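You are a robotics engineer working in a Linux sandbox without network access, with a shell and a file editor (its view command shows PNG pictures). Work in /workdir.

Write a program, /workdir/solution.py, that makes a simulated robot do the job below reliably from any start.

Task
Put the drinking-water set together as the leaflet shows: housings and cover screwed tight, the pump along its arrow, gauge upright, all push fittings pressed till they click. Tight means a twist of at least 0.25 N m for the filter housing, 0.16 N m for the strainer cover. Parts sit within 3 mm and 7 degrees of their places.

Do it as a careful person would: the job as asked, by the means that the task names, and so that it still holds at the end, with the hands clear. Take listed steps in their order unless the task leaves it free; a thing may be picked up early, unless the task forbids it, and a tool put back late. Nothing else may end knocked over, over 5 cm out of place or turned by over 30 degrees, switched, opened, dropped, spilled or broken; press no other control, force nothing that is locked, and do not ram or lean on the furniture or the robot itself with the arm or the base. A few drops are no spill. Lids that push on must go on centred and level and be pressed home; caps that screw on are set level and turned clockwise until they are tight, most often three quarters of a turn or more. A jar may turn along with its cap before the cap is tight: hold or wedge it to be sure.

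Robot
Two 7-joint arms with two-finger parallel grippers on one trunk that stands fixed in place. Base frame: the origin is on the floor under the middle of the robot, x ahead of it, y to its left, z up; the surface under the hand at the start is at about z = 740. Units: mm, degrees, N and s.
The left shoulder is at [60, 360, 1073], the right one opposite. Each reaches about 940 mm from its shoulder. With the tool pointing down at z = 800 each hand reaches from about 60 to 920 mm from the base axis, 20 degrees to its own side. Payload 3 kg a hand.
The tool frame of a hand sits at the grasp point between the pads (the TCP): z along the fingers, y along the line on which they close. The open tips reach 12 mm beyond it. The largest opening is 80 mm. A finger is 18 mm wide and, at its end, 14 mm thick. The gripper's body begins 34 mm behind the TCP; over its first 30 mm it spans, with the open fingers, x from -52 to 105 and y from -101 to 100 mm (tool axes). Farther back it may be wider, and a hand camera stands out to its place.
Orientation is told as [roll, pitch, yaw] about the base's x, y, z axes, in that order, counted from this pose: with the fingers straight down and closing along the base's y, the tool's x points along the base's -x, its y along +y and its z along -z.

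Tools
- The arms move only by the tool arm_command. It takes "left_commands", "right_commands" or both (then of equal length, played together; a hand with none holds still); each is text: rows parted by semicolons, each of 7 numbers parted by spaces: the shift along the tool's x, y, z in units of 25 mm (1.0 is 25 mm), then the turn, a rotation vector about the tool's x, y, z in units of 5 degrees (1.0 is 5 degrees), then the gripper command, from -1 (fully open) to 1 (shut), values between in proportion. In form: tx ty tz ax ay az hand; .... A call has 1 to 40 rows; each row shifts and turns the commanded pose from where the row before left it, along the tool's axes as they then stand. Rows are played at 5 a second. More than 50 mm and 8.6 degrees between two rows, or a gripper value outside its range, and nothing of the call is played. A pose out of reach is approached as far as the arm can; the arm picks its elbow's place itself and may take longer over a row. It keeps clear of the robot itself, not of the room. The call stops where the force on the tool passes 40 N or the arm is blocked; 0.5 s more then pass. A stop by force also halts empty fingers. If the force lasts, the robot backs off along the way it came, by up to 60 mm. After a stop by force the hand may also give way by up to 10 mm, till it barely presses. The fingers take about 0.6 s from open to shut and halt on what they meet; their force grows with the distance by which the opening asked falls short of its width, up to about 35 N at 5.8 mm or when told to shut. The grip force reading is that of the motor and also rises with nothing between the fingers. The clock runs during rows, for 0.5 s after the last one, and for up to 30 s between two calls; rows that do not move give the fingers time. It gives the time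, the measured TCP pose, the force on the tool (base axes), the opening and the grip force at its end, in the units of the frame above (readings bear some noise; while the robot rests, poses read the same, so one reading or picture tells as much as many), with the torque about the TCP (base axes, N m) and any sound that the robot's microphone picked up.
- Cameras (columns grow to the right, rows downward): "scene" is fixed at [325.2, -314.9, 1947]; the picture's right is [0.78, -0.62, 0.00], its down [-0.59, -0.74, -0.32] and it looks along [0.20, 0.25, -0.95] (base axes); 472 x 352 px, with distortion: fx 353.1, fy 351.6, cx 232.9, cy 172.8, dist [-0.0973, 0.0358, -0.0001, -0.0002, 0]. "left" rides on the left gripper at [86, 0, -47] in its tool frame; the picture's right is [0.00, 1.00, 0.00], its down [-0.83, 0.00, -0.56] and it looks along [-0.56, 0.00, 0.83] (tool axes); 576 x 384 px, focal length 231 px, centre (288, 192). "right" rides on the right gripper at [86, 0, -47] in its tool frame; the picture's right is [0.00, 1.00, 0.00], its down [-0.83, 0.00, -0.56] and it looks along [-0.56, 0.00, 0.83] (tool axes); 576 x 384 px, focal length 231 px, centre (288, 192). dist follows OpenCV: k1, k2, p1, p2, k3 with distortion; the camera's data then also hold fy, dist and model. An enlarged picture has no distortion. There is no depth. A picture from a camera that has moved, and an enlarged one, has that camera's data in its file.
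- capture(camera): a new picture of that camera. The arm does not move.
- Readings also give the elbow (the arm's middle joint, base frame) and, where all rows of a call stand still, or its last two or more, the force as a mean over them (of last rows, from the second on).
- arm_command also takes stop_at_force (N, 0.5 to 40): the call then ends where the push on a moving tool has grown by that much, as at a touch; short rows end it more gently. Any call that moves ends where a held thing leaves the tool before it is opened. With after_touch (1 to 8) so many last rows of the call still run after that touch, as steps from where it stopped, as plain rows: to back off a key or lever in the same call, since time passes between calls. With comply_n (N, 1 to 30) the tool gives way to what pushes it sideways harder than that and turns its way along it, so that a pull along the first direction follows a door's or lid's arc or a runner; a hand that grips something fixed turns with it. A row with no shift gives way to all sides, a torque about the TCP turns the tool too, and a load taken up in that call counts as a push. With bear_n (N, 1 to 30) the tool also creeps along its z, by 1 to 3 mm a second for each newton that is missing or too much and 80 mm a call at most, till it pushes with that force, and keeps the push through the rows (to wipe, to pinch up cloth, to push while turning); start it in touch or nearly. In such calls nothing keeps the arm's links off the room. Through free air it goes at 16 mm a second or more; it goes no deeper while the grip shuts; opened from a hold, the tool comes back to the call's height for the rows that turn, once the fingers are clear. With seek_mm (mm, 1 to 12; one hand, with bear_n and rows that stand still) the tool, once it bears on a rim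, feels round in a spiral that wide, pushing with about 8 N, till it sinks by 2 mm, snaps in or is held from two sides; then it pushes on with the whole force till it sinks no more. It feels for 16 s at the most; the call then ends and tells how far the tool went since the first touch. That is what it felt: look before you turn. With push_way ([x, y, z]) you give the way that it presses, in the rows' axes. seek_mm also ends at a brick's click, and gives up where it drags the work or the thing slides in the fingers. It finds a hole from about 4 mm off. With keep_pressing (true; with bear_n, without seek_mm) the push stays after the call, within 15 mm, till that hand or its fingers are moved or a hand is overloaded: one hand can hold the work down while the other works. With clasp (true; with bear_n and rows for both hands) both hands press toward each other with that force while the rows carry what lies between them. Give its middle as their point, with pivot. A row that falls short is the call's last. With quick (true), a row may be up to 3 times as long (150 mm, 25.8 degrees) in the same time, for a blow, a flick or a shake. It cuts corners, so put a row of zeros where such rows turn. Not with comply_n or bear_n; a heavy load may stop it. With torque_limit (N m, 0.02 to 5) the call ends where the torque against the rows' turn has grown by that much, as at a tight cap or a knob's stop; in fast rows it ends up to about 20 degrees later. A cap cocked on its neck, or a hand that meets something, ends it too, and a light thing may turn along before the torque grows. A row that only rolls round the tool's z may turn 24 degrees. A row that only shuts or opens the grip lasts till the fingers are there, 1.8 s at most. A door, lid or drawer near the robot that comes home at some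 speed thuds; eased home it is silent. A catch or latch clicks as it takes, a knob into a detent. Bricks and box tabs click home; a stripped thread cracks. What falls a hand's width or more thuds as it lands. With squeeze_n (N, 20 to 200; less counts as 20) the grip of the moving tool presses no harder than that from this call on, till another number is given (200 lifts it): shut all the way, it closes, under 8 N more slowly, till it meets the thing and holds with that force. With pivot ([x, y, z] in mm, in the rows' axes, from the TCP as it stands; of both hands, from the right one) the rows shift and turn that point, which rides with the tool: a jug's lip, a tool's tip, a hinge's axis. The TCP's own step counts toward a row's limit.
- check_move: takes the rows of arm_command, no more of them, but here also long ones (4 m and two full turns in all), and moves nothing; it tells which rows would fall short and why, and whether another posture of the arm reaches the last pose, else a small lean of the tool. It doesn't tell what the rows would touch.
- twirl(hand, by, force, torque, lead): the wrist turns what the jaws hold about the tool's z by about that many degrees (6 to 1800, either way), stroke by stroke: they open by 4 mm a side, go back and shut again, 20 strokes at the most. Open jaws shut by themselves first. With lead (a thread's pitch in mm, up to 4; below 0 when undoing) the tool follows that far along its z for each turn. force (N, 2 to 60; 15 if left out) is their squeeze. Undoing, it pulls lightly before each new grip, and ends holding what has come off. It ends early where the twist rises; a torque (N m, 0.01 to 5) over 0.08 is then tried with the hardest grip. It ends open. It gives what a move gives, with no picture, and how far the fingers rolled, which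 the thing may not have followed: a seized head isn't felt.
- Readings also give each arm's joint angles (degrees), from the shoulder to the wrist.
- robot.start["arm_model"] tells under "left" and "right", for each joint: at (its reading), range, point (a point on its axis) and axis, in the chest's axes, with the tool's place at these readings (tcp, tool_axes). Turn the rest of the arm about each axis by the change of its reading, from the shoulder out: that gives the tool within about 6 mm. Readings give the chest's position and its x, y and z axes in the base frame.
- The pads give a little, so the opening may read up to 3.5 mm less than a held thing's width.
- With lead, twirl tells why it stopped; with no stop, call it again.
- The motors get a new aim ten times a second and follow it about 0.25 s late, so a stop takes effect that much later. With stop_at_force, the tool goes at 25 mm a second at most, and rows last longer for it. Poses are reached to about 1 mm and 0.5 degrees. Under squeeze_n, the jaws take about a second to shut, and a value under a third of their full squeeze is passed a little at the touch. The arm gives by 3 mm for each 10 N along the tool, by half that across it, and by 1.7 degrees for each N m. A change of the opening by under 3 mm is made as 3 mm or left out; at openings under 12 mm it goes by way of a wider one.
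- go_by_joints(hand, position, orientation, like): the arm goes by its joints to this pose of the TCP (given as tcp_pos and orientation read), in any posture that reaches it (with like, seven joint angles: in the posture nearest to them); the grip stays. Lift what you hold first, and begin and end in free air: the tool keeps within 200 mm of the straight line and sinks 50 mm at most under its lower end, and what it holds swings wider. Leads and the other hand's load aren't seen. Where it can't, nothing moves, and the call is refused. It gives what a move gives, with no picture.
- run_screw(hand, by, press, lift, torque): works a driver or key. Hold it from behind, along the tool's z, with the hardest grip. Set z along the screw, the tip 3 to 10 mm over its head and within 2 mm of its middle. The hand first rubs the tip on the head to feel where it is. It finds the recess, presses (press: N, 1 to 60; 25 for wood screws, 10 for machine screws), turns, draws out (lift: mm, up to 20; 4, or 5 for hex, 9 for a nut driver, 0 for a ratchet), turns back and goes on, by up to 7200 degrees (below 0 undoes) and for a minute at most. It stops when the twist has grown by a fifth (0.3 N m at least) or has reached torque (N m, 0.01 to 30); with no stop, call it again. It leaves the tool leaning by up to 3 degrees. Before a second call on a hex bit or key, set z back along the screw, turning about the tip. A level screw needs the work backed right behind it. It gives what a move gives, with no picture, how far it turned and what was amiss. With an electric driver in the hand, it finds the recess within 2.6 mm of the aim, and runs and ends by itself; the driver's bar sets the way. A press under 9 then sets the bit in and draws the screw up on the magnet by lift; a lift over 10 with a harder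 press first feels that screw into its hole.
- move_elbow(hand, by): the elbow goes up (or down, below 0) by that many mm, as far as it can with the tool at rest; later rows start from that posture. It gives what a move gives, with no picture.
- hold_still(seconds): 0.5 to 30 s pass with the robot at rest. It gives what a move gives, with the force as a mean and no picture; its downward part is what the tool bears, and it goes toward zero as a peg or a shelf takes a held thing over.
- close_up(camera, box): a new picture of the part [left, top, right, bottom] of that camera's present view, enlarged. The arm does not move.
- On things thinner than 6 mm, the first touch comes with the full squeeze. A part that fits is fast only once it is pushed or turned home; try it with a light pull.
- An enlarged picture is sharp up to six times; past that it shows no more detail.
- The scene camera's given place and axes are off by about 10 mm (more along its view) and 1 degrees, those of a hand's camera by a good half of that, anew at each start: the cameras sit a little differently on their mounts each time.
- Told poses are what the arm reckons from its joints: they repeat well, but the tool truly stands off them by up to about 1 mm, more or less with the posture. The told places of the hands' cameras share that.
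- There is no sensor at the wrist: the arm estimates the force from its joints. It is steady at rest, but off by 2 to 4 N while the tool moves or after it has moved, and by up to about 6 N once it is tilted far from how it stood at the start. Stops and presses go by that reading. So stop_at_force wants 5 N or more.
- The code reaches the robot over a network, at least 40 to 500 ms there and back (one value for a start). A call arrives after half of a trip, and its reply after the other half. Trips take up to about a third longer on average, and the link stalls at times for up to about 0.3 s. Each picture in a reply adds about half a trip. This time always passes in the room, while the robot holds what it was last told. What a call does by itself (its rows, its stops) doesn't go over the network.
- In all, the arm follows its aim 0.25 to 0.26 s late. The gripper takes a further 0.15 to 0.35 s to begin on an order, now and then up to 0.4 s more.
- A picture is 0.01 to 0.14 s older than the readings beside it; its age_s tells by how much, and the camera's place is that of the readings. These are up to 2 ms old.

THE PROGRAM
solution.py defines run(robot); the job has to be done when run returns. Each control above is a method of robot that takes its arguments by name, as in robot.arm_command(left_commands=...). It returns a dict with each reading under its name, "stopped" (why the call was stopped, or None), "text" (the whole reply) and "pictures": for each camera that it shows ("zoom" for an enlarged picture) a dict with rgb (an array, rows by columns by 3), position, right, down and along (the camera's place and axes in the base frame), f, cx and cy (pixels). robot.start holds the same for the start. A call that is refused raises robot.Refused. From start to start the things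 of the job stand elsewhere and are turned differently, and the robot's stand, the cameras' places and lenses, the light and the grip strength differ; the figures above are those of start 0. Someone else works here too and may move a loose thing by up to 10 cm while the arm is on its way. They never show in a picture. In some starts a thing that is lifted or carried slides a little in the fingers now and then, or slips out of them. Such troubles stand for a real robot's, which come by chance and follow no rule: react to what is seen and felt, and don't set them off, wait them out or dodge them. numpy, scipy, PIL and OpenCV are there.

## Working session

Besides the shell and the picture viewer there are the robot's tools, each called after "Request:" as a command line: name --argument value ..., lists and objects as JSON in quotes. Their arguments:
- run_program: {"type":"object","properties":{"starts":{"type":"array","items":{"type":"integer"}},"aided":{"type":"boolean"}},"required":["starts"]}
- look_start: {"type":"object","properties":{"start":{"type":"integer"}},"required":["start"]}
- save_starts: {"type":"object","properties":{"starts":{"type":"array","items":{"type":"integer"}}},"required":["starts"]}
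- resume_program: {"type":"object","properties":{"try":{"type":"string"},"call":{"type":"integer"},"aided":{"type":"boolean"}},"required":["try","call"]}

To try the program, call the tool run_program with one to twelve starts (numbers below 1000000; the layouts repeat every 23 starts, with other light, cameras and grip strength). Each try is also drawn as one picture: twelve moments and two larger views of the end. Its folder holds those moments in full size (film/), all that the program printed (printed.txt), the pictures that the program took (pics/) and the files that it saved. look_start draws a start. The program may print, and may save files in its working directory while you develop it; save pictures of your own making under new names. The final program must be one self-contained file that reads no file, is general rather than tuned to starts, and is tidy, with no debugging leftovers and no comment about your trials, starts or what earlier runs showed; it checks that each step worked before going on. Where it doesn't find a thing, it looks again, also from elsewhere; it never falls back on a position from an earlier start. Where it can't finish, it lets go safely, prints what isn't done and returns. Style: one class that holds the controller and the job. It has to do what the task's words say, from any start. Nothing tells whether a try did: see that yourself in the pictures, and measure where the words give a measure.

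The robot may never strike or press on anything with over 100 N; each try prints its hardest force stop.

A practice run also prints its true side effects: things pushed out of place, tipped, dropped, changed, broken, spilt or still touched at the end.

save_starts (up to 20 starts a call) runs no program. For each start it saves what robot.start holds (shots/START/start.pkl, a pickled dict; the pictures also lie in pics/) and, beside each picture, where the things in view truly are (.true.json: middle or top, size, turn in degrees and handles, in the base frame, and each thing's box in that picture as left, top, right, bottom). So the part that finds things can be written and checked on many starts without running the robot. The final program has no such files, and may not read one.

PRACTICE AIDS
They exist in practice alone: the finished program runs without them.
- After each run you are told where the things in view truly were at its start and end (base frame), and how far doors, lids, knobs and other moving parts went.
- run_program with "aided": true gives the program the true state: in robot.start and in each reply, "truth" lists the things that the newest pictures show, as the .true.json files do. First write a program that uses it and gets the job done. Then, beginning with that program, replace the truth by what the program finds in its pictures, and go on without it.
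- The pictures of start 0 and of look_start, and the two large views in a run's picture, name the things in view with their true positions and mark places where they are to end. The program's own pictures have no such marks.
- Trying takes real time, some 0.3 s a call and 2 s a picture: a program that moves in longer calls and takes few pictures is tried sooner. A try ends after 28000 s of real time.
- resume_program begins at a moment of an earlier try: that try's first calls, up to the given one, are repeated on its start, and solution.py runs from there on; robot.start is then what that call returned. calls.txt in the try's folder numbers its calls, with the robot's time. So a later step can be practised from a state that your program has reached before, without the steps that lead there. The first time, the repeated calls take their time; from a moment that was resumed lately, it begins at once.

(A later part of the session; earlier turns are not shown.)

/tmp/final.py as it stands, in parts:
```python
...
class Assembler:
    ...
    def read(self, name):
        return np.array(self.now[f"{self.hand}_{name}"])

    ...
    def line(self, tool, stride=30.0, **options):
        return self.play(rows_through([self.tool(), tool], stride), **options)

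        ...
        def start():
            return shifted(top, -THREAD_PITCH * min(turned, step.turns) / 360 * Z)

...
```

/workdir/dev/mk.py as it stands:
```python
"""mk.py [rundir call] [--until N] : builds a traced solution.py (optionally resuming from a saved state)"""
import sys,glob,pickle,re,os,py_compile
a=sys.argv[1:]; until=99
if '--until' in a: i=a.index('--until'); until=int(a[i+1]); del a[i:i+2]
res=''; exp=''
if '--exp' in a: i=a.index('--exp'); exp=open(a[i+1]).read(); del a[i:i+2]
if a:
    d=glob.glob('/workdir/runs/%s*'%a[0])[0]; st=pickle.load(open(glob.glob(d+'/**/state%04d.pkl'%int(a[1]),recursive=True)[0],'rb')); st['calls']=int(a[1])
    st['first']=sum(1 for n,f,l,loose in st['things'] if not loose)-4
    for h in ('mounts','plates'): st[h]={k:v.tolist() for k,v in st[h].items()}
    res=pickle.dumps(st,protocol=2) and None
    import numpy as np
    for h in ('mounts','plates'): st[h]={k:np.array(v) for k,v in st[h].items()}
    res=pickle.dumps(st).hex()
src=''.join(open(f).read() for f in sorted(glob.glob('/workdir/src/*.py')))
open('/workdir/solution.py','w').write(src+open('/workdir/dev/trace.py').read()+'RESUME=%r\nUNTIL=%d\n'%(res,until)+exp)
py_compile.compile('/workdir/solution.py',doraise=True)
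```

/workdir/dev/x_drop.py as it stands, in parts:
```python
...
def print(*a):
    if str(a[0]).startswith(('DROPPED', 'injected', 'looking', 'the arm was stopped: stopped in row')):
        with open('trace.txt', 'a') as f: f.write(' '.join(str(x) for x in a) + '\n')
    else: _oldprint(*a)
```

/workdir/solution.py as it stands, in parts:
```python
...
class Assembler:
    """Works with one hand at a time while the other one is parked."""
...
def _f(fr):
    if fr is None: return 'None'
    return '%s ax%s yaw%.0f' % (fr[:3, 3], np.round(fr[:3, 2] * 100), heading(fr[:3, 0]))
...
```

```bash
cd /workdir; cat > dev/wrap.py <<'E'
"""wraps long lines of src at a bracketed break; prints those that need a hand"""
import tokenize,io,glob,ast,sys
W=120
def once(text,skip):
    lines=text.split('\n'); toks=list(tokenize.generate_tokens(io.StringIO(text).readline))
    stack=[]; cands={}; prev=None; fs=0
    for t in toks:
        if t.type==tokenize.FSTRING_START: fs+=1
        if stack and not (fs and t.type!=tokenize.FSTRING_START) and prev and prev.end[0]==t.start[0]:
            pr=None
            if t.string=='for': pr=0
            elif t.string=='if': pr=0.3
            elif prev.string==',' and t.string not in ')]': pr=0.5
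            elif t.string in('and','or','else'): pr=0.7
            elif t.string in '+-' and t.type==tokenize.OP and prev.end[1]<t.start[1] and t.line[t.end[1]]==' ': pr=0.9
            if pr is not None: cands.setdefault(t.start[0],[]).append((len(stack)+pr,t.start[1],stack[-1]))
        if t.type==tokenize.FSTRING_END: fs-=1
        if t.type==tokenize.OP and t.string in '([{': stack.append(t.end[1])
        if t.type==tokenize.OP and t.string in ')]}': stack.pop()
        prev=t
    for i,l in enumerate(lines,1):
        if len(l)>W and l not in skip:
            allc=cands.get(i,[])
            c=[(p,-col,ind) for p,col,ind in allc if len(l[:col].rstrip())<=W and ind+len(l)-col<=W and ind<=62 and len(l)-col>10]
            if not c or int(min(c)[0])>int(min(allc)[0]): skip.add(l); continue
            p,col,ind=min(c); col=-col
            lines[i-1:i]=[l[:col].rstrip(),' '*ind+l[col:]]
            return '\n'.join(lines)
    return None
for f in sorted(glob.glob('/workdir/src/*.py')):
    s=s0=open(f).read(); skip=set()
    while (n:=once(s,skip)): s=n
    assert ast.dump(ast.parse(s))==ast.dump(ast.parse(s0))
    open(f,'w').write(s)
    for i,l in enumerate(s.split('\n'),1):
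        if len(l)>W: print(f[13:15],i,l)
E
python3 dev/wrap.py
```

```text
20 102     return [Record(frame=pose(at, turn(spin * Z)) @ pose((-offset * (lean > 35), 0, height), turn(-lean * Y) @ DOWN @ turn((flip + roll) * Z)),
20 123 TABS = [block("white", (-12.5, 12.5), (-201.5, 201.5), (-23, -20))] + [rod("grey", 5, -20, -17, (0, y)) for y in (-190.5, 190.5)]
20 180     """A step of the leaflet. Heights of the part's foot over the plate: at home, at first contact, where it is let go and where it lands."""
40 32     rises = {(axis, sign): cv2.dilate(np.clip(np.nan_to_num(np.roll(pale, sign, axis) - np.roll(pale, -sign, axis)), 0, 0.15), np.ones((4, 4)))
40 263     """The best fit near a pose and, for a thing that is easily taken for its reverse, the best one near the reversed pose."""
50 46     """For each tool pose the easiest joint readings, or those nearest to others, and their strain (inf: out of reach)."""
60 51                   band([(46, 12), (23, 104), (-23, 104), (-46, 12), (-43, -20), (-24, -41), (0, -47), (24, -41), (43, -20)], -160, -104, 14, axis=2),
60 69     return np.concatenate([(arm.wrist + share * forearm)[:, None] + radius * BOWL for share, radius in ((0, 85), (0.3, 75), (0.6, 75))], 1)
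60 91         costs[:, part] += np.where(headroom(maps[:1], hand_points(backed_off(tools[part]), openings[part]))[0] < 1, np.inf, 0)
60 159     """The best grasp of a lying round thing among all places, leans and rolls, also askew, so that the closing jaws turn it."""
60 168     low, high = np.array(ranges + [heading(-thing.frame[2]) + (-32, 32) * np.ones(2), (0, 11), (-6, 6), (width + 7, min(width + 24, 80)), (-1, 1)]).T
60 181         flaws = 5 * ramp(bite, 9, 1) ** 2 + np.abs(skew) / 10 + np.abs(aside) / 6 + np.abs(height - body.centre[2]) / 40 + 6 * np.abs(tools[:, 2, 1])
60 183         marks = flaws + awkwardness(tools) + 2 * (headroom(maps[1:2], points)[0] < 1) + 3 * np.sqrt(np.maximum(-np.array(gaps), 0)).sum(0)
60 265     """For tool poses in a thing's frame: where on the line of closing the pads meet it, and what speaks against that pinch."""
60 271     return (first + last) / 2, width, 1.5 * (beyond - pad) + 4 * ramp(pad - core, 0, 8) + (width - pad) / 3 + 4 * ramp(pad, 5, 0) + 9 * (pad == 0)
60 282         tools = pose(trials[:, :3], Rotation.from_rotvec(trials[:, 3:6] * (1, 1, 0), degrees=True).as_matrix() @ about(2, trials[:, 5]) @ DOWN)
60 329             gains = np.array([pick_cost(others, Record(sort=sort, frame=shifted(thing.frame, distance * way), failed=[]), False) + distance / 30 + 3 * rolls
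70 69         """Lifts the hand slowly out of a place in which it may be caught; a stop that comes of a push dying away doesn't count."""
70 91         """Goes up to the start of a way and along it, in pieces that are nearly straight; tells whether it got there."""
70 195         ways = np.array([(bearing, slant, distance) for bearing in range(0, 360, 30) for slant in (10, 25, 40, 52) for distance in (260, 360, 500)], float)
70 272         """Looks for a thing that isn't where it was expected: near by, all over the table, then on and against other things."""
70 319         return thing.frame is not None and thing.frame[2, 2] > 0.85 and norm((thing.frame - self.goal_of(step))[:2, 3]) < distance
70 328         starting = start.costs + [thing.doubts[mode] for mode in range(len(start.costs))] + np.repeat(self.change_costs(), len(start.holds))
70 335         if leg or np.isfinite(pick_cost(others, thing)) or carry(thing.frame, thing.sort.shape.hull)[:, 2].min() > TABLE + 12:
70 352         return next(filter(None, (self.leg_for(other, last_step(other.sort), self.others(other), True) for other in in_the_way)), None)
70 355         """The best next move for any of the like things, or one that takes a neighbour out of their way, or them out of a tight place."""
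70 373         """Comes over a thing and checks on it; gives the tool's pose for the move, or None if it has to be planned anew."""
70 435         """Draws a ring that has fallen round the strainer's head up over its wide foot, in a grip too wide to pinch that."""
70 516         """Sets the held thing straight down and gives how far it fell short; with feel, it feels round for the way in."""
70 529         """Lowers a ring to just over its head, lets it grow nearly round there and guides it on; gives how far it fell short."""
70 537         """Opens the jaws and leaves. Beside a cup they sink a little first, which strips it off a pad that it clings to."""
70 547         """Strokes a ring that hangs on its head down, one fingertip on its high side; tells whether it lies on the plate."""
70 571         """Turns a housing or the cover down till it is tight, coming anew if the hand is thrown off; tells whether it is."""
70 593         """Comes down round a cup and turns it stroke by stroke, following its thread; gives its whole turn and whether it is tight."""
70 616         """Rocks the hand, toward where it has more room, till a pad that clings to a cup comes off; tells whether it did."""
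70 657         """Makes a move and tells whether the thing is now at its place; one that fell over that place and isn't found is taken to be."""
70 700         """Makes a part fast that was let go at its place; tells whether it is, or gives None if it has to be taken again."""
70 719         """Makes the next move toward a step; gives the part if it is then at its place. A ring that has fallen round a head stays there."""
```

```bash
cd /workdir; sed -n 95,106p src/20_models.py; echo ...; sed -n 160,200p src/60_room.py; echo ...; sed -n 320,352p src/60_room.py
```

```text
def grasps(width, opening, ways, offset=0.0, turns=(0,), roll=0, cost=0.0, at=(0, 0, 0), soft=False):
    """Tool poses in a part's frame. ways: leans from the part's axis, each with the TCP's height on that axis.

    From leans of 35 degrees on, the TCP stands off the axis, so that the fingertips clear the table when the part lies.
    Each also tells how far the jaws are shut, how far their reading may then be off the width, and where they let go.
    """
    return [Record(frame=pose(at, turn(spin * Z)) @ pose((-offset * (lean > 35), 0, height), turn(-lean * Y) @ DOWN @ turn((flip + roll) * Z)),
                   width=width, opening=opening, release=min(width + (30 if soft else 10), opening), cost=cost,
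                   shut=RING_SQUASHED if soft else 0.0, leeway=20.0 if soft else 4.5)
            for lean, height in ways for spin in turns for flip in (0, 180)]

...
    own, skin = height_maps([thing], floor=0)[:1], carry(inverse(thing.frame), body_points(thing))
    body, random = max(thing.sort.solids, key=lambda solid: (solid.half[0], solid.half[2])), np.random.default_rng(0)
    if lengthwise:
        width, radius = 2 * thing.sort.shape.middle[2], thing.sort.solids[0].radii[0]
        ranges = [(width / 2,) * 2, (90, 90), (-radius - 8, radius + 8), (-15, 15)]
    else:
        width, radius, room = 2 * body.half[0], 0, body.half[2] - 0.3 * body.half.min()
        ranges = [(body.centre[2] - room, body.centre[2] + room), (25, 155), (0, 0), (-30, 30)]
    low, high = np.array(ranges + [heading(-thing.frame[2]) + (-32, 32) * np.ones(2), (0, 11), (-6, 6), (width + 7, min(width + 24, 80)), (-1, 1)]).T
    trials = random.uniform(low, high, (5000, len(low)))
    for share in (0.15, 0.1, 0.06, 0.04, 0.02, 0.01, 0):
        height, lean, sideways, skew, spin, offset, aside, opening, flip = trials.T
        frames = pose(axes=about(2, spin)) @ pose(np.c_[-offset, sideways, height],
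                                                  about(1, -lean) @ DOWN @ about(2, 180 * (flip > 0) + 90 * lengthwise))
        tools = thing.frame @ frames
        tools = pose(tools[:, :3, 3] + aside[:, None] * tools[:, :3, 1] * (1, 1, 0), about(2, skew) @ tools[:, :3, :3])
        points = hand_points(tools, opening, width)
        gaps = [headroom(maps[:1], points)[0] - 2, headroom(own, hand_points(tools, opening))[0] - 1,
                headroom(maps[:1], carry(tools @ inverse(frames), skin))[0], reach_left(tools).max(0) - 3]
        bite = np.minimum(12 * np.sin(np.radians(lean)) + 9 * np.abs(np.cos(np.radians(lean))) - offset,
                          9 - np.abs(sideways)) + radius
        flaws = 5 * ramp(bite, 9, 1) ** 2 + np.abs(skew) / 10 + np.abs(aside) / 6 + np.abs(height - body.centre[2]) / 40 + 6 * np.abs(tools[:, 2, 1])
        flaws += misgivings(tools, thing.failed)
        marks = flaws + awkwardness(tools) + 2 * (headroom(maps[1:2], points)[0] < 1) + 3 * np.sqrt(np.maximum(-np.array(gaps), 0)).sum(0)
        best = np.argsort(marks)[:150]
        trials = np.vstack([trials[best],
                            np.clip(random.normal(np.repeat(trials[best], 9, 0), share * (high - low)), low, high)])
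    costs = tool_costs(maps, tools[best], width,
                       opening[best]) + np.where(np.min(gaps, 0) > -0.5, 1 + flaws, np.inf)[best]
    number = costs.min(0).argmin()
    opening = opening[best[number]]
    hold = altered(thing.sort.holds[0], frame=frames[best[number]], width=width, opening=opening,
                   release=min(width + 10, opening), cost=4.0)
    return Record(hold=hold, costs=costs[:, number], tool=tools[best[number]])


def pick_costs(others, thing, thorough=True):
    """The holds for taking a thing and, for each mode, the cost and the tool's pose."""
    sort, maps = thing.sort, height_maps(others)
    usual = hold_costs(maps, sort, sort.holds, thing.frame[None], 0.55, failed=thing.failed)
    odd = Record(hold=sort.holds[0], costs=np.inf, tool=np.eye(4))
...
    """A straight push with the fingers that leaves a thing where it can be taken; None if there is none."""
    sort, middle, hull = thing.sort, carry(thing.frame,
                                           thing.sort.shape.middle), carry(thing.frame, thing.sort.shape.hull)
    maps, own, best = height_maps(others), height_maps([thing], floor=0)[:1], None
    body, distances = body_points(thing), np.arange(10, 220, 10.0)
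    for axis in thing.frame[:3, :3].T[np.abs(thing.frame[2, :3]) < 0.5]:
        rolls = sort.spins == ROUND and abs(axis @ thing.frame[:3, 2]) + abs(thing.frame[2, 2]) < 0.5
        for way in unit(np.outer((1, -1), axis * (1, 1, 0))):
            free = np.minimum.accumulate(headroom(maps[:1], body + distances[:, None, None] * way)[0]) > 0
            gains = np.array([pick_cost(others, Record(sort=sort, frame=shifted(thing.frame, distance * way), failed=[]), False) + distance / 30 + 3 * rolls
                              if clear and distance % 20 == 0 else np.inf for distance, clear in zip(distances, free)])
            if not np.isfinite(gains.min()):
                continue
            for tools, opening in pushers(middle, way, hull[:, 2].max()):
                gaps = headroom(own, hand_points(tools, opening))[0]
                starts = np.flatnonzero((np.minimum(gaps[:-7], gaps[1:-6]) > 0) & (gaps[2:-5] <= 0) & (gaps[7:] < -8))
                for start in tools[starts]:
                    path = shifted(start, np.append(0, distances + 7)[:, None] * way)
                    if headroom(maps[:1], hand_points(path[:1], opening)).min() < 1:
                        continue
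                    totals = np.maximum.accumulate(tool_costs(maps, path, opening, opening), 1)[:, 1:] + gains
                    totals += opening / 40 + 10 * np.abs(start[:3, :2].T @ way).min()
                    side, index = np.unravel_index(totals.argmin(), totals.shape)
                    if totals.min() < (best.cost if best else np.inf):
                        best = Record(cost=totals.min(), hand=list(SIDES)[side], opening=opening, tool=start,
                                      end=path[index + 1],
                                      target=shifted(thing.frame, distances[index] * way))
    return best
```

```bash
cd /workdir; diff -r -U0 dev/src_080 src | grep '^+' | cut -c2- | grep -v '^++ '
```

```text
    solids = [rod("black", 11.4, 0, 3, rims=(0,)), rod("steel", 11.4, 3, 31, rims=()),
              rod("black", 11.4, 31, 34, rims=(1,))]
    return shape([rod("clear", radius, 0, height - 2.3),
                  rod("clear", radius, height - 2.3, height, taper=radius - 3.6, rims=(1,)),
    marks += [patch("white", [(-9.3, -17.3), (9.3, -17.3), (9.3, 17.3), (-9.3, 17.3)], 36),
              arrow(0, 15.4, 1.8, 8.1, 2.5, 36)]
                              rod("white", 7.5, *sorted((side * 13.4, side * 27.5)), (0, 30), axis=1,
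                                  rims=(int(side < 0),))]
    solids = stem() + [rod("grey", 7, 14, 22.5), rod("black", 19, 22.5, 37.5),
                       rod("black", 19, 37.5, 39, taper=17.1, rims=())]
    return shape(solids,
                 [spot("white", 17.1, (0, 0, 39)), spot("black", 2, (0, 0, 39))] + [label, needle] * marked, 1.2)
                  holds=holds, lays=lays, squeeze=squeeze, presses=presses, twin=twin, plain=0.22
                  if model.clear else 0.3)
RACK = kind("rack", shape([block("wood", (-123, 123), ys, (0, 8)) for ys in ((-15, -9), (9, 15))], spacing=4),
            [UPRIGHT], 2,
            holds=grasps(42, 72, [(0, 6.2)], soft=True)
            + grasps(42, 72, [(15, 8), (30, 9), (44, 9)], cost=1.5, soft=True)
            + grasps(42, 72, [(0, 13.6), (15, 15.5)], cost=7, soft=True)
            + grasps(42, 63, [(0, 10), (0, 14.2), (15, 16.1), (30, 17.1)], cost=12, soft=True))
CARTRIDGES = [kind(colour + " cartridge", tube_shape(colour, 17, 5.56, 70, side), [UPRIGHT, LYING], ROUND, lays=2,
                   squeeze=20,
             + grasps(40, 50, [(42, 42), (65, 36), (90, 28), (115, 20), (138, 14)], 6, cost=2)
             + grasps(56, 70, [(90, 28)], 13, roll=90, cost=3))
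LINK = kind("link pipe", link_shape(), [LYING, UPRIGHT, OVERTURNED], 2,
            presses=[(0, 0, 35), (0, 27.5, 39), (0, -27.5, 39)],
            holds=grasps(71, 80, [(0, 30), (40, 28), (48, 28), (56, 28), (72, 27), (108, 24), (130, 23)], 9)
            + grasps(71, 80, [(90, 26)], 6)
            + grasps(12, 28, [(90, 30)], 6, roll=90, cost=2)
            + grasps(12, 28, [(90, 30)], 10, turns=(-35, -18, 18, 35), roll=90, cost=3))
              holds=grasps(18, 40, [(0, 30), (40, 25), (48, 25), (56, 25), (72, 23), (108, 20), (130, 19)], 8)
              + grasps(18, 40, [(90, 21)], 5)
              + grasps(18, 26, [(45, 25), (90, 21), (130, 19)], 8, cost=2)
              + grasps(47, 60, [(90, 23.5)], 9, roll=90, cost=3))
             holds=grasps(38, 58, [(0, 33)], turns=range(0, 180, 15))
             + grasps(38, 58, [(18, 34), (34, 35), (50, 35)], turns=range(0, 360, 20), cost=0.3))
                    + grasps(38, 50, [(40, 35), (55, 33), (72, 31), (90, 30), (115, 22), (130, 21), (145, 21)],
                             3, cost=2))
                  landing={"screw": release, "press": release - 1}.get(finish, seat),
                  turns=360 * (release - seat) / THREAD_PITCH)
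         + [fitting(MESH, STRAINER, 15, 27), fitting(COVER, STRAINER, 1, 49, "screw", 0.35, release=10),
            fitting(PUMP, (FRONT, 0), 1, 8, "press", release=2)]
         + [fitting(sort, at, 6, 20, "press", release=10)
            for sort, at in zip(TAILS + [GAUGE], (INLET, OUTLET, GAUGE_SOCKET))])
    return [block("hand", (-width - margin, width + margin),
                  sorted((side * (opening / 2 + inner - margin), side * (opening / 2 + outer + margin))),
            for side in (-1, 1)
            for width, inner, outer, back, front in ((9, 0, 14, -8, 12), (10, 2, 21, -22, -8), (11, 7, 27, -36, -22))]
        result = Record(values=values, doubt=np.linalg.inv(matrix) * np.outer(spread, spread), score=score,
                        count=len(rates))
    result = fit_edges(views, model, lambda values, view: (about @ nudge(values) @ local, view.camera),
                       spread, **options)
                line = (np.abs(sign * local[..., axis]
                               - half[axis]) < step / 2) & (np.abs(local[..., 1 - axis]) < half[1 - axis])
    fits = [fit_pose([view], PLATE, plate, (10, 10, 6, 0.7, 0.7, 1.2), spans=(20, 10, 5, 3), guesses=1500)
            for view in views]
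    return Record(plate=plate @ nudge(fit.values[:6]), mount=nudge(fit.values[6:]), score=fit.score, values=fit.values,
                  doubt=fit.doubt)
    view.free = (cv2.resize(np.uint8(over), tones.shape[1::-1],
                            interpolation=cv2.INTER_NEAREST) > 0) & (covered(view, view.blockers[:1]) == 0)
        smooth = usual + terms @ np.linalg.solve(weighted @ terms.reshape(weighted.T.shape)
                                                 + 0.1 * np.eye(len(weighted)),
        table = smooth + cv2.GaussianBlur((small - smooth) * weight, (0, 0),
                                          6) / (cv2.GaussianBlur(weight, (0, 0), 6)[..., None] + 0.02)
    white = np.where(fixtures, 0.5 + 0.5 * unlike * ramp(relief, -0.05, 0.1),
                     ramp(light, 0.05, 0.28)) * ramp(vivid, 0.2, 0.12)
    shares = [0.5 + 0 * a, red, ramp(a, 0.2, 0.42) * ramp(-b, 0.15, 0.35) * (1 - red),
              ramp(a, 0.09, 0.17) * ramp(-b, 0.15, 0.25) * (1 - red),
              ramp(b - a, 0.3, 0.55) * ramp(-a, 0.05, 0.2) * ramp(b, 0.1, 0.25),
              ramp(-a, 0.12, 0.25) * ramp(-b, 0.12, 0.25),
        gains += ((marks * weights).sum()
                  - 0.7 * np.maximum(colours[counts > 0].max(0)[around], 0).sum()) / max(scale, 1.0) ** 2
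        hits = (climb(views, model, frame, askew)
                for frame in sorted(guesses, key=lambda frame: -evidence(views, model, frame).share))
    guesses = [plate @ pose((x, y, TABLE - PLATE_TOP), LEAFLET.rests[0]) for x in range(100, 360, 40)
               for y in range(-240, 241, 40)]
    fits = (fit_part(views, LEAFLET, guess, (20, 25, 0.1, 0.1, 0.1, 8), (50, 20, 8, 3), guesses=600)
            for guess in guesses)
    return Record(elbow=elbow, wrist=wrist,
                  tool=pose(wrist + last @ (-WRIST_OFFSET, 0, HAND_LENGTH), last @ about(2, q[6])))
        joints = np.stack([SIDES[hand] * wrap(first + 180 * flip), second,
                           SIDES[hand] * wrap(third + 180 * flip), fourth,
        strain = (((joints - EASY_JOINTS) / EASY_RANGE) ** 2
                  + 3 * ramp(room, 25, 0) ** 2).sum(-1) + 3 * ramp(elbow_rise, 150, 0) ** 2
        if all(norm(piece - np.linspace(piece[0], piece[-1], len(piece))).max() < 160
               and piece[:, 2].min() > piece[[0, -1], 2].min() - 35
            low, high = np.clip((np.array([corners.min(0), corners.max(0)])[:, :2] - MAP_CORNER) // MAP_CELL
                                + [[0], [2]], 0, MAP_SIZE).astype(int)
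    rim = np.vstack([np.linspace(a, b, int(np.ceil(norm(b - a) / spacing)), endpoint=False)
                     for a, b in zip(corners, np.roll(corners, 1, 0))])
    return np.vstack([np.insert(rim, axis, at, axis=1)
                      for at in np.linspace(low, high, int(np.ceil((high - low) / spacing)) + 1)])
FINGER = np.vstack([band([(x, z) for x, _, z in solid.corners[[0, 1, 5, 4]]], *solid.corners[[0, 2], 1], 7)
                    for solid in finger_solids(0)[3:]])
BOWL = np.vstack([circle(np.cos(dip), (0, 0, -np.sin(dip)), count=count)
                  for dip, count in ((0, 12), (0.7, 10), (1.3, 4))])
    widths, openings, extras = np.array([(hold.release - 9, hold.release, hold.cost)
                                         if letting_go else (hold.width, hold.opening, hold.cost)
    costs[:, usable] = tool_costs(maps, tools[usable], widths,
                                  openings) + extras / 2 + 6 * slopes[usable] + misgivings(tools[usable], failed)
        frames = pose(axes=about(2, spin)) @ pose(np.c_[-offset, sideways, height],
                                                  about(1, -lean) @ DOWN @ about(2, 180 * (flip > 0) + 90 * lengthwise))
        bite = np.minimum(12 * np.sin(np.radians(lean)) + 9 * np.abs(np.cos(np.radians(lean))) - offset,
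                          9 - np.abs(sideways)) + radius
        trials = np.vstack([trials[best],
                            np.clip(random.normal(np.repeat(trials[best], 9, 0), share * (high - low)), low, high)])
    costs = tool_costs(maps, tools[best], width,
                       opening[best]) + np.where(np.min(gaps, 0) > -0.5, 1 + flaws, np.inf)[best]
    hold = altered(thing.sort.holds[0], frame=frames[best[number]], width=width, opening=opening,
                   release=min(width + 10, opening), cost=4.0)
    return Record(holds=sort.holds + [odd.hold], costs=np.insert(usual.costs[0], ends, odd.costs),
                  tools=np.insert(usual.tools[0], ends, odd.tool, 0))
    appeal = np.where(near & (room > min(sort.shape.reach, 45) + 22),
                      np.minimum(room, 100) - 0.2 * norm(grid - (520, 0)), -np.inf)
            frames += [resting(sort.shape, turn(yaw * Z) @ rest, grid[cell], TABLE)
                       for yaw in np.arange(0, 360 / repeats, 30)]
    final = hold_costs(height_maps(others, filled=Record(sort=sort, frame=goal)), sort, holds, goal[None], 0.55,
                       letting_go=True)
            remaining = (laid.costs
                         + np.minimum(final.costs[0], onward)).min(1) + LEG_COST * (3 if sort is GAUGE else 1)
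    return Record(cost=total[mode], mode=mode, hand=list(SIDES)[mode // len(holds)], hold=hold, last=last,
                  target=tool @ inverse(hold.frame))
PAD = np.stack(np.meshgrid([-11.5, -7.5, -5, 0, 5, 7.5, 11.5], [0], [-10.5, -6.5, -4, 2, 8, 10.5, 14.5]),
               -1).reshape(-1, 3)
        flaws += norm(tools[:, :3, 3]
                      - middle) / 25 + 3 * np.abs(tools[:, 2, 1]) + 6 / trials[:, 6] + misgivings(tools, thing.failed)
        trials = np.vstack([trials[best],
                            np.clip(random.normal(np.repeat(trials[best], 9, 0), share * (high - low)), low, high)])
    costs = tool_costs(maps, tools[best], width[best],
                       opening[best]) + np.where((gaps.min(0) > -0.5) & (flaws < 14), flaws, np.inf)[best]
                  hold=Record(frame=inverse(thing.frame) @ tool, width=width, opening=opening, shut=0.0,
                              leeway=max(width - 2, 3)))
                     for bearing in np.unique(np.round(bearings)) for tilt in (0, 12, 22, 30, 38)
                     for yaw in range(0, 360, 90)])
            places = middle * (1, 1, 0) + (TABLE + height
                                           - lowest)[:, None, None] * Z + np.arange(-96, 50, 3.0)[:, None] * way
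    sort, middle, hull = thing.sort, carry(thing.frame,
                                           thing.sort.shape.middle), carry(thing.frame, thing.sort.shape.hull)
                        best = Record(cost=totals.min(), hand=list(SIDES)[side], opening=opening, tool=start,
                                      end=path[index + 1],
        return pose(self.read("tcp_pos"),
                    Rotation.from_euler("xyz", self.read("orientation"), degrees=True).as_matrix() @ DOWN)
                if self.call("go_by_joints", hand=self.hand, position=tools[end, :3, 3].tolist(),
                             orientation=angles.tolist(), like=path[end].tolist()):
        costs = tool_costs(height_maps(others, self.floor), tools, opening,
                           opening) + extras + self.change_costs()[:, None]
        view.blockers += [(other.sort.solids, other.frame)
                          for other in self.others(thing) if norm(other.frame[:3, 3] - point) < 300]
        blockers = [blocker for blocker in view.blockers
                    if blocker[0] is not BASE.solids] + ([(held.sort.solids, held.frame)] if held else [])
        for point, bearing, slant, distance in (((500, middle[1] - 20 * side, TABLE), 10, 8, 390),
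                                                ((500, middle[1] - 380 * side, TABLE), 0, 5, 420),
                                                ((800, middle[1] - 380 * side, TABLE), 0, 32, 470),
                                                ((820, middle[1] - 80 * side, TABLE), 12, 30, 440),
            tools = np.array([looking(point, bearing * side + share * outward, slant + share * (52 - slant),
                                      distance + 150 * share)
            possible = np.isfinite(tool_costs(height_maps(self.others(), self.floor), tools, 80,
                                              80)[list(SIDES).index(hand)])
        target = Record(camera=pose(np.append(point[:2], TABLE + 12)),
                        blockers=[(other.sort.solids, other.frame) for other in self.others()])
            view.blockers[1:] = [(other.sort.solids, other.frame) for other in self.others(thing)
                                 if other.sort.name in (BASE.name, LEAFLET.name, BOARD.name)]
            found = fit_pose([view], PLATE, find_plate(view), (10, 10, 6, 0.7, 0.7, 1.2), spans=(20, 10, 5, 3),
                             guesses=1500)
        self.things.append(Record(sort=sort, frame=frame, lost=frame is None, loose=bool(sort.holds), faint=False,
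                                  askew=False, lead=0.0,
        return max(filter(None, (match(views, sort, rests, level, area, askew) for level in levels)), key=merit,
                   default=None)
                    hand = sorted(SIDES, key=lambda hand: thing.frame is None
                                  or norm(thing.frame[:3, 3] - SHOULDERS[hand]))[attempt - 1]
        return (self.plates["right"]
                if plate is None else plate) @ pose((*step.at, step.release if height is None else height))
            return plan(thing, step,
                        [other for other in self.others(thing) if not any(other is one for one in gone)], lay)
        near = sorted((other for other in self.others(thing) if other.loose),
                      key=lambda other: norm(other.frame[:3, 3] - places).min())[:4]
        if not self.measure(thing, (4, 4, 2, 3, 3, 5) if thing.askew else (4, 4, 0.7, 0.3, 0.3, 5), 0.6
                            if thing.faint else 1.4):
            thing.faint = norm(carry(thing.frame, thing.sort.shape.middle)
                               - carry(expected, thing.sort.shape.middle)) < 8
        possible = np.isfinite(tool_costs(height_maps(self.others(thing)), tool[None], opening,
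                                          opening)[list(SIDES).index(self.hand), 0])
        view = self.zoom(carry(thing.frame, sort.shape.middle) - reach / 2 * Z,
                         1.15 * sort.shape.reach + reach / 2 + 8, thing)
        firm = fit_twins([view], sort, thing.frame @ squash, (1.2, 0.7, 1.2, 0.5, 1, 0.5), spans=(3, 2, 1.5),
                         guesses=100, **options)
        slid = best_of(fit_part([view], sort, tool @ nudge(slide) @ inverse(self.held.grip) @ squash,
                                (5, 0.7, 5, skew, 7, skew),
        fit = (firm[0], slid,
               firm[-1])[np.argmax([firm[0].score, slid.score - 0.055, firm[-1].score - 0.04 - thing.lead])]
            short = (self.slip_on
                     if leg.last and thing.sort is RING else self.lower)(target @ self.held.grip, hover, misses)
            number = self.go_to_best(tools, 47.0, self.others(thing),
                                     tried + 6 * np.abs(tools[:, :3, 0] @ high), above=35)
            stopped = self.call("twirl", hand=self.hand, by=float(stroke), force=15, torque=step.torque,
                                lead=THREAD_PITCH)
        for thing in sorted((thing for thing in self.others() if thing.loose),
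                            key=lambda thing: -thing.sort.shape.reach):
                if thing.lost or pick_cost(fixed + self.built_before(step),
                                           thing) < min(pick_cost(fixed, thing), 20) + 1.5:
            things = [thing for thing in things
                      if not any(self.is_over(thing, other, 5) for other in STEPS if other.sort is RING)]
```

```bash
cd /workdir; cat dev/trace.py | cut -c1-220; cat dev/mkx.sh; ls dev/*.py | tr '\n' ' '; df -h /workdir | tail -1
```

```text
# ---------------- dev tracing
import time as _time, pickle as _pickle, traceback as _tb
np.set_printoptions(precision=1, suppress=True, linewidth=220)
_D = [0]
_N = [0]
_PIC = [0]
def _f(fr):
    if fr is None: return 'None'
    return '%s ax%s yaw%.0f' % (fr[:3, 3], np.round(fr[:3, 2] * 100), heading(fr[:3, 0]))
def _desc(t): return '%d%s%s' % (round(angle_between(t[:3, 2], -Z)), '' if abs(t[2, 0]) < .05 else 'h' if t[2, 0] > 0 else 'l', 'r' if abs(t[2, 1]) > .1 else '')
import builtins as _b
_LOG = []
def _p(*a):
    with open('trace.txt', 'a') as f: f.write('  ' * _D[0] + ' '.join(str(x) for x in a) + '\n')
def print(*a):
    with open('trace.txt', 'a') as f: f.write(' '.join(str(x) for x in a) + '\n')
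    if not str(a[0]).endswith('in place'): _b.print(*a)
def _wrap(name, before=None, after=None):
    old = getattr(Assembler, name)
    def new(s, *a, **k):
        if before: _p('>', name, 't=%.0f c=%d' % (s.now['time'], _N[0]), before(s, *a, **k))
        _D[0] += 1
        try: r = old(s, *a, **k)
        finally: _D[0] -= 1
        if after: _p('<', name, after(s, r, *a, **k))
        return r
    setattr(Assembler, name, new)
_oldcall = Assembler.call
def _call(s, control, **k):
    _N[0] += 1
    try: r = _oldcall(s, control, **k)
    except s.robot.Refused as e:
        _p('REFUSED', control, e); raise
    o = {a: b for a, b in k.items() if not a.endswith('commands') and a not in ('position', 'orientation', 'like', 'hand')}
    if r or s.now.get('heard') or control == 'twirl' or 'bear_n' in o or 'squeeze_n' in o:
        _p('.', control, o, 'c=%d t=%.1f' % (_N[0], s.now['time']), 'tcp', s.read('tcp_pos'), 'F', s.read('force'), 'w', s.read('grip_width'), 'heard', s.now.get('heard'), 'rolled', s.now.get('fingers rolled'), 'STOP', r
    return r
Assembler.call = _call
_oldview = Assembler.view_of
def _view(s, p):
    _N[0] += 1; _PIC[0] += 1
    return _oldview(s, p)
Assembler.view_of = _view
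_LOUD = [0]
_oldfit = fit_pose
_FITS = []
def fit_pose(views, model, frame, spread, **k):
    r = _oldfit(views, model, frame, spread, **k)
    if _LOUD[0]:
        _p('fit pic%d' % _PIC[0], 'plate' if model is PLATE else '', 'score %.2f n%d' % (r.score, r.count), r.values)
        v = views[0]
        im = np.clip(v.rgb[:, :, ::-1], 0, 255).astype('u1').copy()
        for q in seen_edges(v, model, r.frame).spots: cv2.circle(im, tuple((q * 8).round().astype(int).tolist()), 5, (0, 255, 255), -1, cv2.LINE_AA, 3)
        _FITS.append(1); cv2.imwrite('f%03d_%d.jpg' % (_PIC[0], len(_FITS)), im, [1, 80])
    return r
def _loud(name):
    old = getattr(Assembler, name)
    def new(s, *a, **k):
        _LOUD[0] += 1
        try: return old(s, *a, **k)
        finally: _LOUD[0] -= 1
    setattr(Assembler, name, new)
for _n in ('measure', 'sight_seat', 'check_hold', 'tuck'): _loud(_n)
def _state(s):
    return dict(mounts=s.mounts, plates=s.plates, bench=s.bench, hand=s.hand, openings=s.openings, things=[(t.sort.name, t.frame, t.lost, t.loose) for t in s.things])
def _save(s, *a, **k):
    _pickle.dump(_state(s), open('state%04d.pkl' % _N[0], 'wb')); return ''
_wrap('survey', lambda s: '', lambda s, r: _save(s) + str({h: (s.mounts[h][:3, 3], turn_of(s.mounts[h][:3, :3]), _f(s.plates[h])) for h in SIDES}) + ''.join('\n    %s %s' % (t.sort.name, _f(t.frame)) for t in s.things))
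_wrap('mount', lambda s, st: _save(s) + '%d %s' % (st.number, st.sort.name), lambda s, r, st: r)
_wrap('bring', lambda s, l: '%s %s %s>%s mode %d cost %.1f last %s from %s to %s' % (l.thing.sort.name, l.hand, _desc(l.tool), _desc(l.target @ l.hold.frame), l.mode, l.cost, l.last, _f(l.thing.frame), _f(l.target)), lam
_wrap('shove', lambda s, p: '%s %s %s open %d by %s' % (p.thing.sort.name, p.hand, _desc(p.tool), p.opening, (p.target - p.thing.frame)[:3, 3]), lambda s, r, p: _f(p.thing.frame))
_wrap('take', None, lambda s, r, l: '%s %s w %s' % (r, _f(l.thing.frame), s.read('grip_width')))
_wrap('seek', lambda s, t: t.sort.name, lambda s, r, t: '%s %s' % (t.lost, _f(t.frame)))
_wrap('lower', None, lambda s, r, tool, *a, **k: '%s off %s F %s' % (r < 3, (s.tool() - tool)[:3, 3], s.read('force')))
_wrap('tuck', lambda s, *a: '', lambda s, r, *a: r)
_wrap('fasten', None, lambda s, r, t, st: '%s %s' % (r, carry(inverse(s.goal_of(st, st.seat, s.plates[s.hand])), t.frame[:3, 3])))
_wrap('replan_held', lambda s, l, lay: 'grip off %s %s' % ((s.held.grip - l.hold.frame)[:3, 3], turn_of(l.hold.frame[:3, :3].T @ s.held.grip[:3, :3])), lambda s, r, l, lay: l.last)
_wrap('screw', lambda s, *a: '', lambda s, r, *a: r)
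_wrap('press', lambda s, *a: '', lambda s, r, *a: r)
_wrap('set_down', lambda s: '')
_wrap('pluck', lambda s, m: '%s %s %s cost %.1f w %.0f open %.0f at %s y %s' % (m.thing.sort.name, m.hand, _desc(m.tool), m.cost, m.hold.width, m.hold.opening, m.hold.frame[:3, 3], m.hold.frame[:3, 1]), lambda s, r, m: _
_wrap('look_round', lambda s, p, *a: p)
_oldhang = fit_hanging
def fit_hanging(v, seat):
    l, _LOUD[0] = _LOUD[0], 0
    r = _oldhang(v, seat); _LOUD[0] = l
    _p('hanging %.2f high at %.0f' % (r.score, heading(-r.frame[:3, 2]))); return r
_oldmatch = match
def match(views, sort, *a):
    h = _oldmatch(views, sort, *a)
    _p('match', sort.name, h and '%.2f %.2f %s %s' % (h.share, h.score, h.sure, _f(h.frame)))
    return h
_oldcal = calibrate
def calibrate(v, p):
    r = _oldcal(v, p); _p('calibrate', len(v), r and (r.score, r.values, np.sqrt(np.diag(r.doubt)))); return r
_KINDS = {k.name: k for k in [BASE, LEAFLET] + SEARCH_ORDER}
def run(robot):
    s = Assembler(robot)
    try:
        if RESUME:
            st = _pickle.loads(bytes.fromhex(RESUME))
            def survey():
                s.mounts, s.plates, s.bench, s.hand, s.openings, s.floor = st['mounts'], st['plates'], st['bench'], st['hand'], st['openings'], TABLE
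                for name, fr, lost, loose in st['things']:
                    s.note(_KINDS[name], fr); s.things[-1].lost, s.things[-1].loose = lost, loose
            s.survey = survey
            _N[0] = st['calls']
            if st['first']: s.clear_the_back = lambda: None
        else: st = dict(first=0)
        old = s.mount
        s.mount = lambda step: old(step) if st['first'] <= step.number < UNTIL else step.number == UNTIL and _save(s) or True
        if 'experiment' in globals(): s.survey(); experiment(s)
        else: s.run()
    except Exception:
        print(_tb.format_exc())
    print('cpu %.0f calls %d' % (_time.process_time(), _N[0]))
_wrap('slip_on', None, lambda s, r, tool, *a: 'off %s w %s' % ((s.tool() - tool)[:3, 3], s.read('grip_width')))
_wrap('rock_loose', lambda s, *a: '', lambda s, r, *a: r)
#!/bin/bash
# mkx.sh "DROPS dict" salt [mk args]
cd /workdir; (cat dev/x_drop.py; echo "DROPS=$1"; echo "SALT=$2") > /tmp/x.py; shift; shift; python3 dev/mk.py "$@" --exp /tmp/x.py
dev/an.py dev/ask.py dev/ba.py dev/base.py dev/brute.py dev/col.py dev/cups.py dev/dbg4.py dev/drops.py dev/e1.py dev/e2.py dev/e3.py dev/e4.py dev/ed.py dev/exp_base.py dev/fm.py dev/gen.py dev/hold.py dev/inhand.py dev/lib.py dev/lm.py dev/margin.py dev/margin2.py dev/mc.py dev/mk.py dev/mkask.py dev/mkhold.py dev/mkset.py dev/mont.py dev/pm.py dev/reach.py dev/replay.py dev/resurvey.py dev/sim.py dev/sk.py dev/trace.py dev/wrap.py dev/x_drop.py /dev/vda        252G  4.7G   77G   6% /
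```

```bash
cd /workdir; cat dev/x_drop.py
```

```text
# ---- dev: injected drops
_rng = [None]
_oldtake = Assembler.take
def _take(s, leg):
    r = _oldtake(s, leg)
    if _rng[0] is None: _rng[0] = np.random.default_rng(int(abs(s.robot.start['left_tcp_pos'][0] * 10) + SALT + abs(s.mounts['left'][0, 3]) * 100))
    g, th = _rng[0], leg.thing
    p, most, where = next((v for k, v in DROPS.items() if k in th.sort.name), (0, 0, ''))
    if r and getattr(th, 'drops', 0) < most and g.uniform() < p and leg.last:
        th.drops = getattr(th, 'drops', 0) + 1
        a, b = th.frame[:3, 3], leg.target[:3, 3]
        for _ in range(200):
            u = g.uniform(0, 1); q = a + u * (b - a) + g.normal(0, 8, 3)
            l = np.abs(carry(inverse(s.plates['right']), q)[:2])
            if (where == 'plate') == (l[0] < 95 and l[1] < 190): break
        tool = (leg.target @ s.held.grip) if u > .5 else s.tool()
        tool = pose(tool[:3, 3] + (q - (tool @ inverse(s.held.grip))[:3, 3]), tool[:3, :3])
        pts = np.concatenate([hand_points(tool[None], 80), carry((tool @ inverse(s.held.grip))[None], th.sort.shape.hull)], 1)
        tool = shifted(tool, (g.uniform(14, 34) - headroom(height_maps(s.others(th), TABLE + 62)[-1:], pts).item()) * Z)
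        s.go(tool)
        w = s.openings[s.hand]; s.jaws(80.0); s.play(np.zeros((3, 6))); s.jaws(w)
        print('DROPPED', th.sort.name, (tool @ inverse(s.held.grip))[:3, 3], 'c=%d' % _N[0])
        raise RuntimeError('injected')
    return r
Assembler.take = _take
_oldmount = Assembler.mount
def _mount(s, step):
    try: return _oldmount(s, step)
    except RuntimeError as e:
        print('stopped: GAVE UP', e)
        if s.held or step.sort is PUMP: raise
        ths = [t for t in s.things if t.sort.name == step.sort.name and t.loose]
        ths[0].loose = False
        return False
Assembler.mount = _mount
_oldprint = print
def print(*a):
    if str(a[0]).startswith(('DROPPED', 'injected', 'looking', 'the arm was stopped: stopped in row')):
        with open('trace.txt', 'a') as f: f.write(' '.join(str(x) for x in a) + '\n')
    else: _oldprint(*a)
```

```bash
cd /workdir; cat > dev/x_rec.py <<'E'

# ---- dev: record all calls
import pickle as _pk
class _Rec:
    def __init__(s, robot):
        s._r, s.start, s.Refused = robot, robot.start, robot.Refused
        s._f = open('rec.pkl', 'wb'); _pk.dump(dict(robot.start), s._f)
    def __getattr__(s, name):
        def call(**k):
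            try: r = getattr(s._r, name)(**k)
            except s.Refused as e:
                _pk.dump((name, k, str(e)), s._f); s._f.flush(); raise
            _pk.dump((name, k, dict(r)), s._f); s._f.flush()
            return r
        return call
def run(robot):
    Assembler(_Rec(robot)).run()
E
(cat dev/src_080/*.py dev/x_rec.py) > solution.py
```

```text
(no output)
```

Request:
run_program --starts '[162,164,179]'

```text
start 162: the program ran to its end; ended at 1435 s after 804 calls; force stops 1, the hardest at 40 N; side effects: none; picture: runs/081_start162/film.png
truly, at the start (base frame, mm): seal ring middle [564.0, 360.0, 750.0], turned -104.0 degrees; white cartridge middle [521.0, -33.0, 775.0], turned -39.0 degrees; seal ring middle [651.0, 338.0, 750.0], turned -104.0 degrees; black cartridge middle [657.0, 172.0, 775.0], turned -168.0 degrees; seal ring middle [738.0, 315.0, 750.0], turned -104.0 degrees; orange cartridge middle [523.0, 68.0, 775.0], turned 119.0 degrees; strainer mesh middle [827.0, 278.0, 757.0], turned 40.0 degrees; filter housing middle [797.0, -226.0, 768.0], turned 49.0 degrees; filter housing middle [740.0, -538.0, 768.0], turned 88.0 degrees; filter housing middle [764.0, 163.0, 768.0], turned -162.0 degrees; strainer cover middle [575.0, 204.0, 760.0], turned -115.0 degrees; water pump middle [851.0, -485.0, 765.0], turned -174.0 degrees; link pipe middle [514.0, -238.0, 748.0], turned 122.0 degrees; blue hose tail middle [806.0, -332.0, 749.0], turned -98.0 degrees; link pipe middle [702.0, -404.0, 748.0], turned 16.0 degrees; green hose tail middle [437.0, -349.0, 749.0], turned 107.0 degrees
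truly, at the end (base frame, mm): seal ring middle [713.0, -188.0, 766.0], turned 61.0 degrees; white cartridge middle [712.0, -12.0, 819.0], turned -28.0 degrees; seal ring middle [711.0, -12.0, 766.0], turned -164.0 degrees; black cartridge middle [713.0, -100.0, 819.0], turned 74.0 degrees; seal ring middle [713.0, -100.0, 766.0], turned -96.0 degrees; orange cartridge middle [712.0, -188.0, 819.0], turned 79.0 degrees; strainer mesh middle [625.0, 38.0, 795.0], turned 19.0 degrees; filter housing middle [712.0, -188.0, 821.0], turned -74.0 degrees; filter housing middle [712.0, -12.0, 822.0], turned -58.0 degrees; filter housing middle [712.0, -100.0, 822.0], turned -51.0 degrees; strainer cover middle [625.0, 37.0, 792.0], turned 91.0 degrees; water pump middle [625.0, -100.0, 789.0], turned -90.0 degrees; link pipe middle [625.0, -156.0, 820.0], turned 90.0 degrees; blue hose tail middle [712.0, 52.0, 794.0], turned -14.0 degrees; link pipe middle [625.0, -45.0, 820.0], turned 90.0 degrees; green hose tail middle [712.0, -252.0, 794.0], turned -165.0 degrees
seal ring: in place
seal ring: in place
seal ring: in place
white cartridge: in place
black cartridge: in place
orange cartridge: in place
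filter housing: in place
filter housing: in place
filter housing: in place
strainer mesh: in place
strainer cover: in place
pump: in place
link pipe: in place
link pipe: in place
blue hose tail: in place
green hose tail: in place
gauge: in place
the set is together

start 164: the program ran to its end; ended at 1772 s after 975 calls; force stops 1, the hardest at 55 N; side effects: none; picture: runs/081_start164/film.png
truly, at the start (base frame, mm): seal ring middle [504.0, 277.0, 750.0], turned -94.0 degrees; white cartridge middle [783.0, 74.0, 775.0], turned 47.0 degrees; seal ring middle [593.0, 270.0, 750.0], turned -94.0 degrees; black cartridge middle [885.0, 61.0, 775.0], turned -104.0 degrees; seal ring middle [683.0, 264.0, 750.0], turned -94.0 degrees; orange cartridge middle [588.0, 370.0, 775.0], turned -143.0 degrees; strainer mesh middle [832.0, -19.0, 757.0], turned -96.0 degrees; filter housing middle [727.0, -426.0, 768.0], turned -162.0 degrees; filter housing middle [931.0, -503.0, 768.0], turned -98.0 degrees; filter housing middle [526.0, 164.0, 768.0], turned -157.0 degrees; strainer cover middle [504.0, 24.0, 760.0], turned -138.0 degrees; water pump middle [442.0, -488.0, 765.0], turned 123.0 degrees; link pipe middle [472.0, -266.0, 748.0], turned -47.0 degrees; blue hose tail middle [802.0, -218.0, 749.0], turned 119.0 degrees; link pipe middle [806.0, -310.0, 748.0], turned 92.0 degrees; green hose tail middle [376.0, -380.0, 749.0], turned 124.0 degrees
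truly, at the end (base frame, mm): seal ring middle [711.0, -239.0, 766.0], turned 129.0 degrees; white cartridge middle [712.0, -62.0, 819.0], turned 30.0 degrees; seal ring middle [712.0, -150.0, 766.0], turned 73.0 degrees; black cartridge middle [713.0, -150.0, 819.0], turned -62.0 degrees; seal ring middle [711.0, -63.0, 766.0], turned 134.0 degrees; orange cartridge middle [712.0, -238.0, 819.0], turned 30.0 degrees; strainer mesh middle [625.0, -14.0, 795.0], turned 129.0 degrees; filter housing middle [712.0, -150.0, 821.0], turned -63.0 degrees; filter housing middle [712.0, -238.0, 821.0], turned -23.0 degrees; filter housing middle [712.0, -62.0, 821.0], turned 89.0 degrees; strainer cover middle [625.0, -13.0, 792.0], turned 142.0 degrees; water pump middle [625.0, -150.0, 789.0], turned -90.0 degrees; link pipe middle [625.0, -95.0, 820.0], turned 90.0 degrees; blue hose tail middle [712.0, 2.0, 794.0], turned -13.0 degrees; link pipe middle [625.0, -206.0, 820.0], turned 90.0 degrees; green hose tail middle [712.0, -302.0, 794.0], turned -175.0 degrees
seal ring: in place
seal ring: in place
seal ring: in place
white cartridge: in place
black cartridge: in place
orange cartridge: in place
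filter housing: in place
filter housing: in place
the arm was stopped: stopped in row 1 (right hand): the held thing left the tool; the commanded pose is now the measured one
looking for the filter housing
filter housing: in place
strainer mesh: in place
the arm was stopped: stopped in row 3 (right hand): the held thing left the tool; the commanded pose is now the measured one
looking for the strainer cover
strainer cover: in place
pump: in place
link pipe: in place
link pipe: in place
blue hose tail: in place
green hose tail: in place
gauge: in place
the set is together

start 179: the program ran to its end; ended at 1626 s after 837 calls; force stops 0; side effects: none; picture: runs/081_start179/film.png
truly, at the start (base frame, mm): seal ring middle [529.0, 300.0, 750.0], turned -103.0 degrees; white cartridge middle [720.0, 431.0, 775.0], turned 85.0 degrees; seal ring middle [617.0, 279.0, 750.0], turned -103.0 degrees; black cartridge middle [367.0, 158.0, 775.0], turned -157.0 degrees; seal ring middle [704.0, 258.0, 750.0], turned -103.0 degrees; orange cartridge middle [932.0, 355.0, 775.0], turned 107.0 degrees; strainer mesh middle [503.0, 99.0, 757.0], turned -11.0 degrees; filter housing middle [540.0, -202.0, 768.0], turned -94.0 degrees; filter housing middle [866.0, -531.0, 768.0], turned -39.0 degrees; filter housing middle [802.0, 18.0, 768.0], turned -91.0 degrees; strainer cover middle [803.0, 236.0, 760.0], turned -12.0 degrees; water pump middle [748.0, -441.0, 765.0], turned -119.0 degrees; link pipe middle [351.0, -381.0, 748.0], turned 137.0 degrees; blue hose tail middle [788.0, -276.0, 749.0], turned -86.0 degrees; link pipe middle [654.0, -572.0, 748.0], turned -18.0 degrees; green hose tail middle [466.0, -349.0, 749.0], turned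 76.0 degrees
truly, at the end (base frame, mm): seal ring middle [713.0, -50.0, 766.0], turned 109.0 degrees; white cartridge middle [712.0, 38.0, 819.0], turned 58.0 degrees; seal ring middle [712.0, -138.0, 766.0], turned 70.0 degrees; black cartridge middle [713.0, -50.0, 819.0], turned 105.0 degrees; seal ring middle [712.0, 37.0, 766.0], turned -163.0 degrees; orange cartridge middle [712.0, -138.0, 819.0], turned 106.0 degrees; strainer mesh middle [626.0, 87.0, 795.0], turned -3.0 degrees; filter housing middle [712.0, -138.0, 821.0], turned -136.0 degrees; filter housing middle [712.0, 38.0, 821.0], turned -140.0 degrees; filter housing middle [712.0, -50.0, 821.0], turned -152.0 degrees; strainer cover middle [625.0, 87.0, 792.0], turned 77.0 degrees; water pump middle [625.0, -50.0, 789.0], turned -90.0 degrees; link pipe middle [625.0, 5.0, 820.0], turned 90.0 degrees; blue hose tail middle [712.0, 102.0, 794.0], turned -11.0 degrees; link pipe middle [625.0, -106.0, 820.0], turned 90.0 degrees; green hose tail middle [712.0, -202.0, 794.0], turned -165.0 degrees
seal ring: in place
seal ring: in place
seal ring: in place
white cartridge: in place
black cartridge: in place
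orange cartridge: in place
filter housing: in place
filter housing: in place
filter housing: in place
strainer mesh: in place
strainer cover: in place
the arm was stopped: stopped in row 4 (right hand): the held thing left the tool; the commanded pose is now the measured one
looking for the pump
pump: in place
link pipe: in place
link pipe: in place
blue hose tail: in place
green hose tail: in place
gauge: in place
the set is together
```

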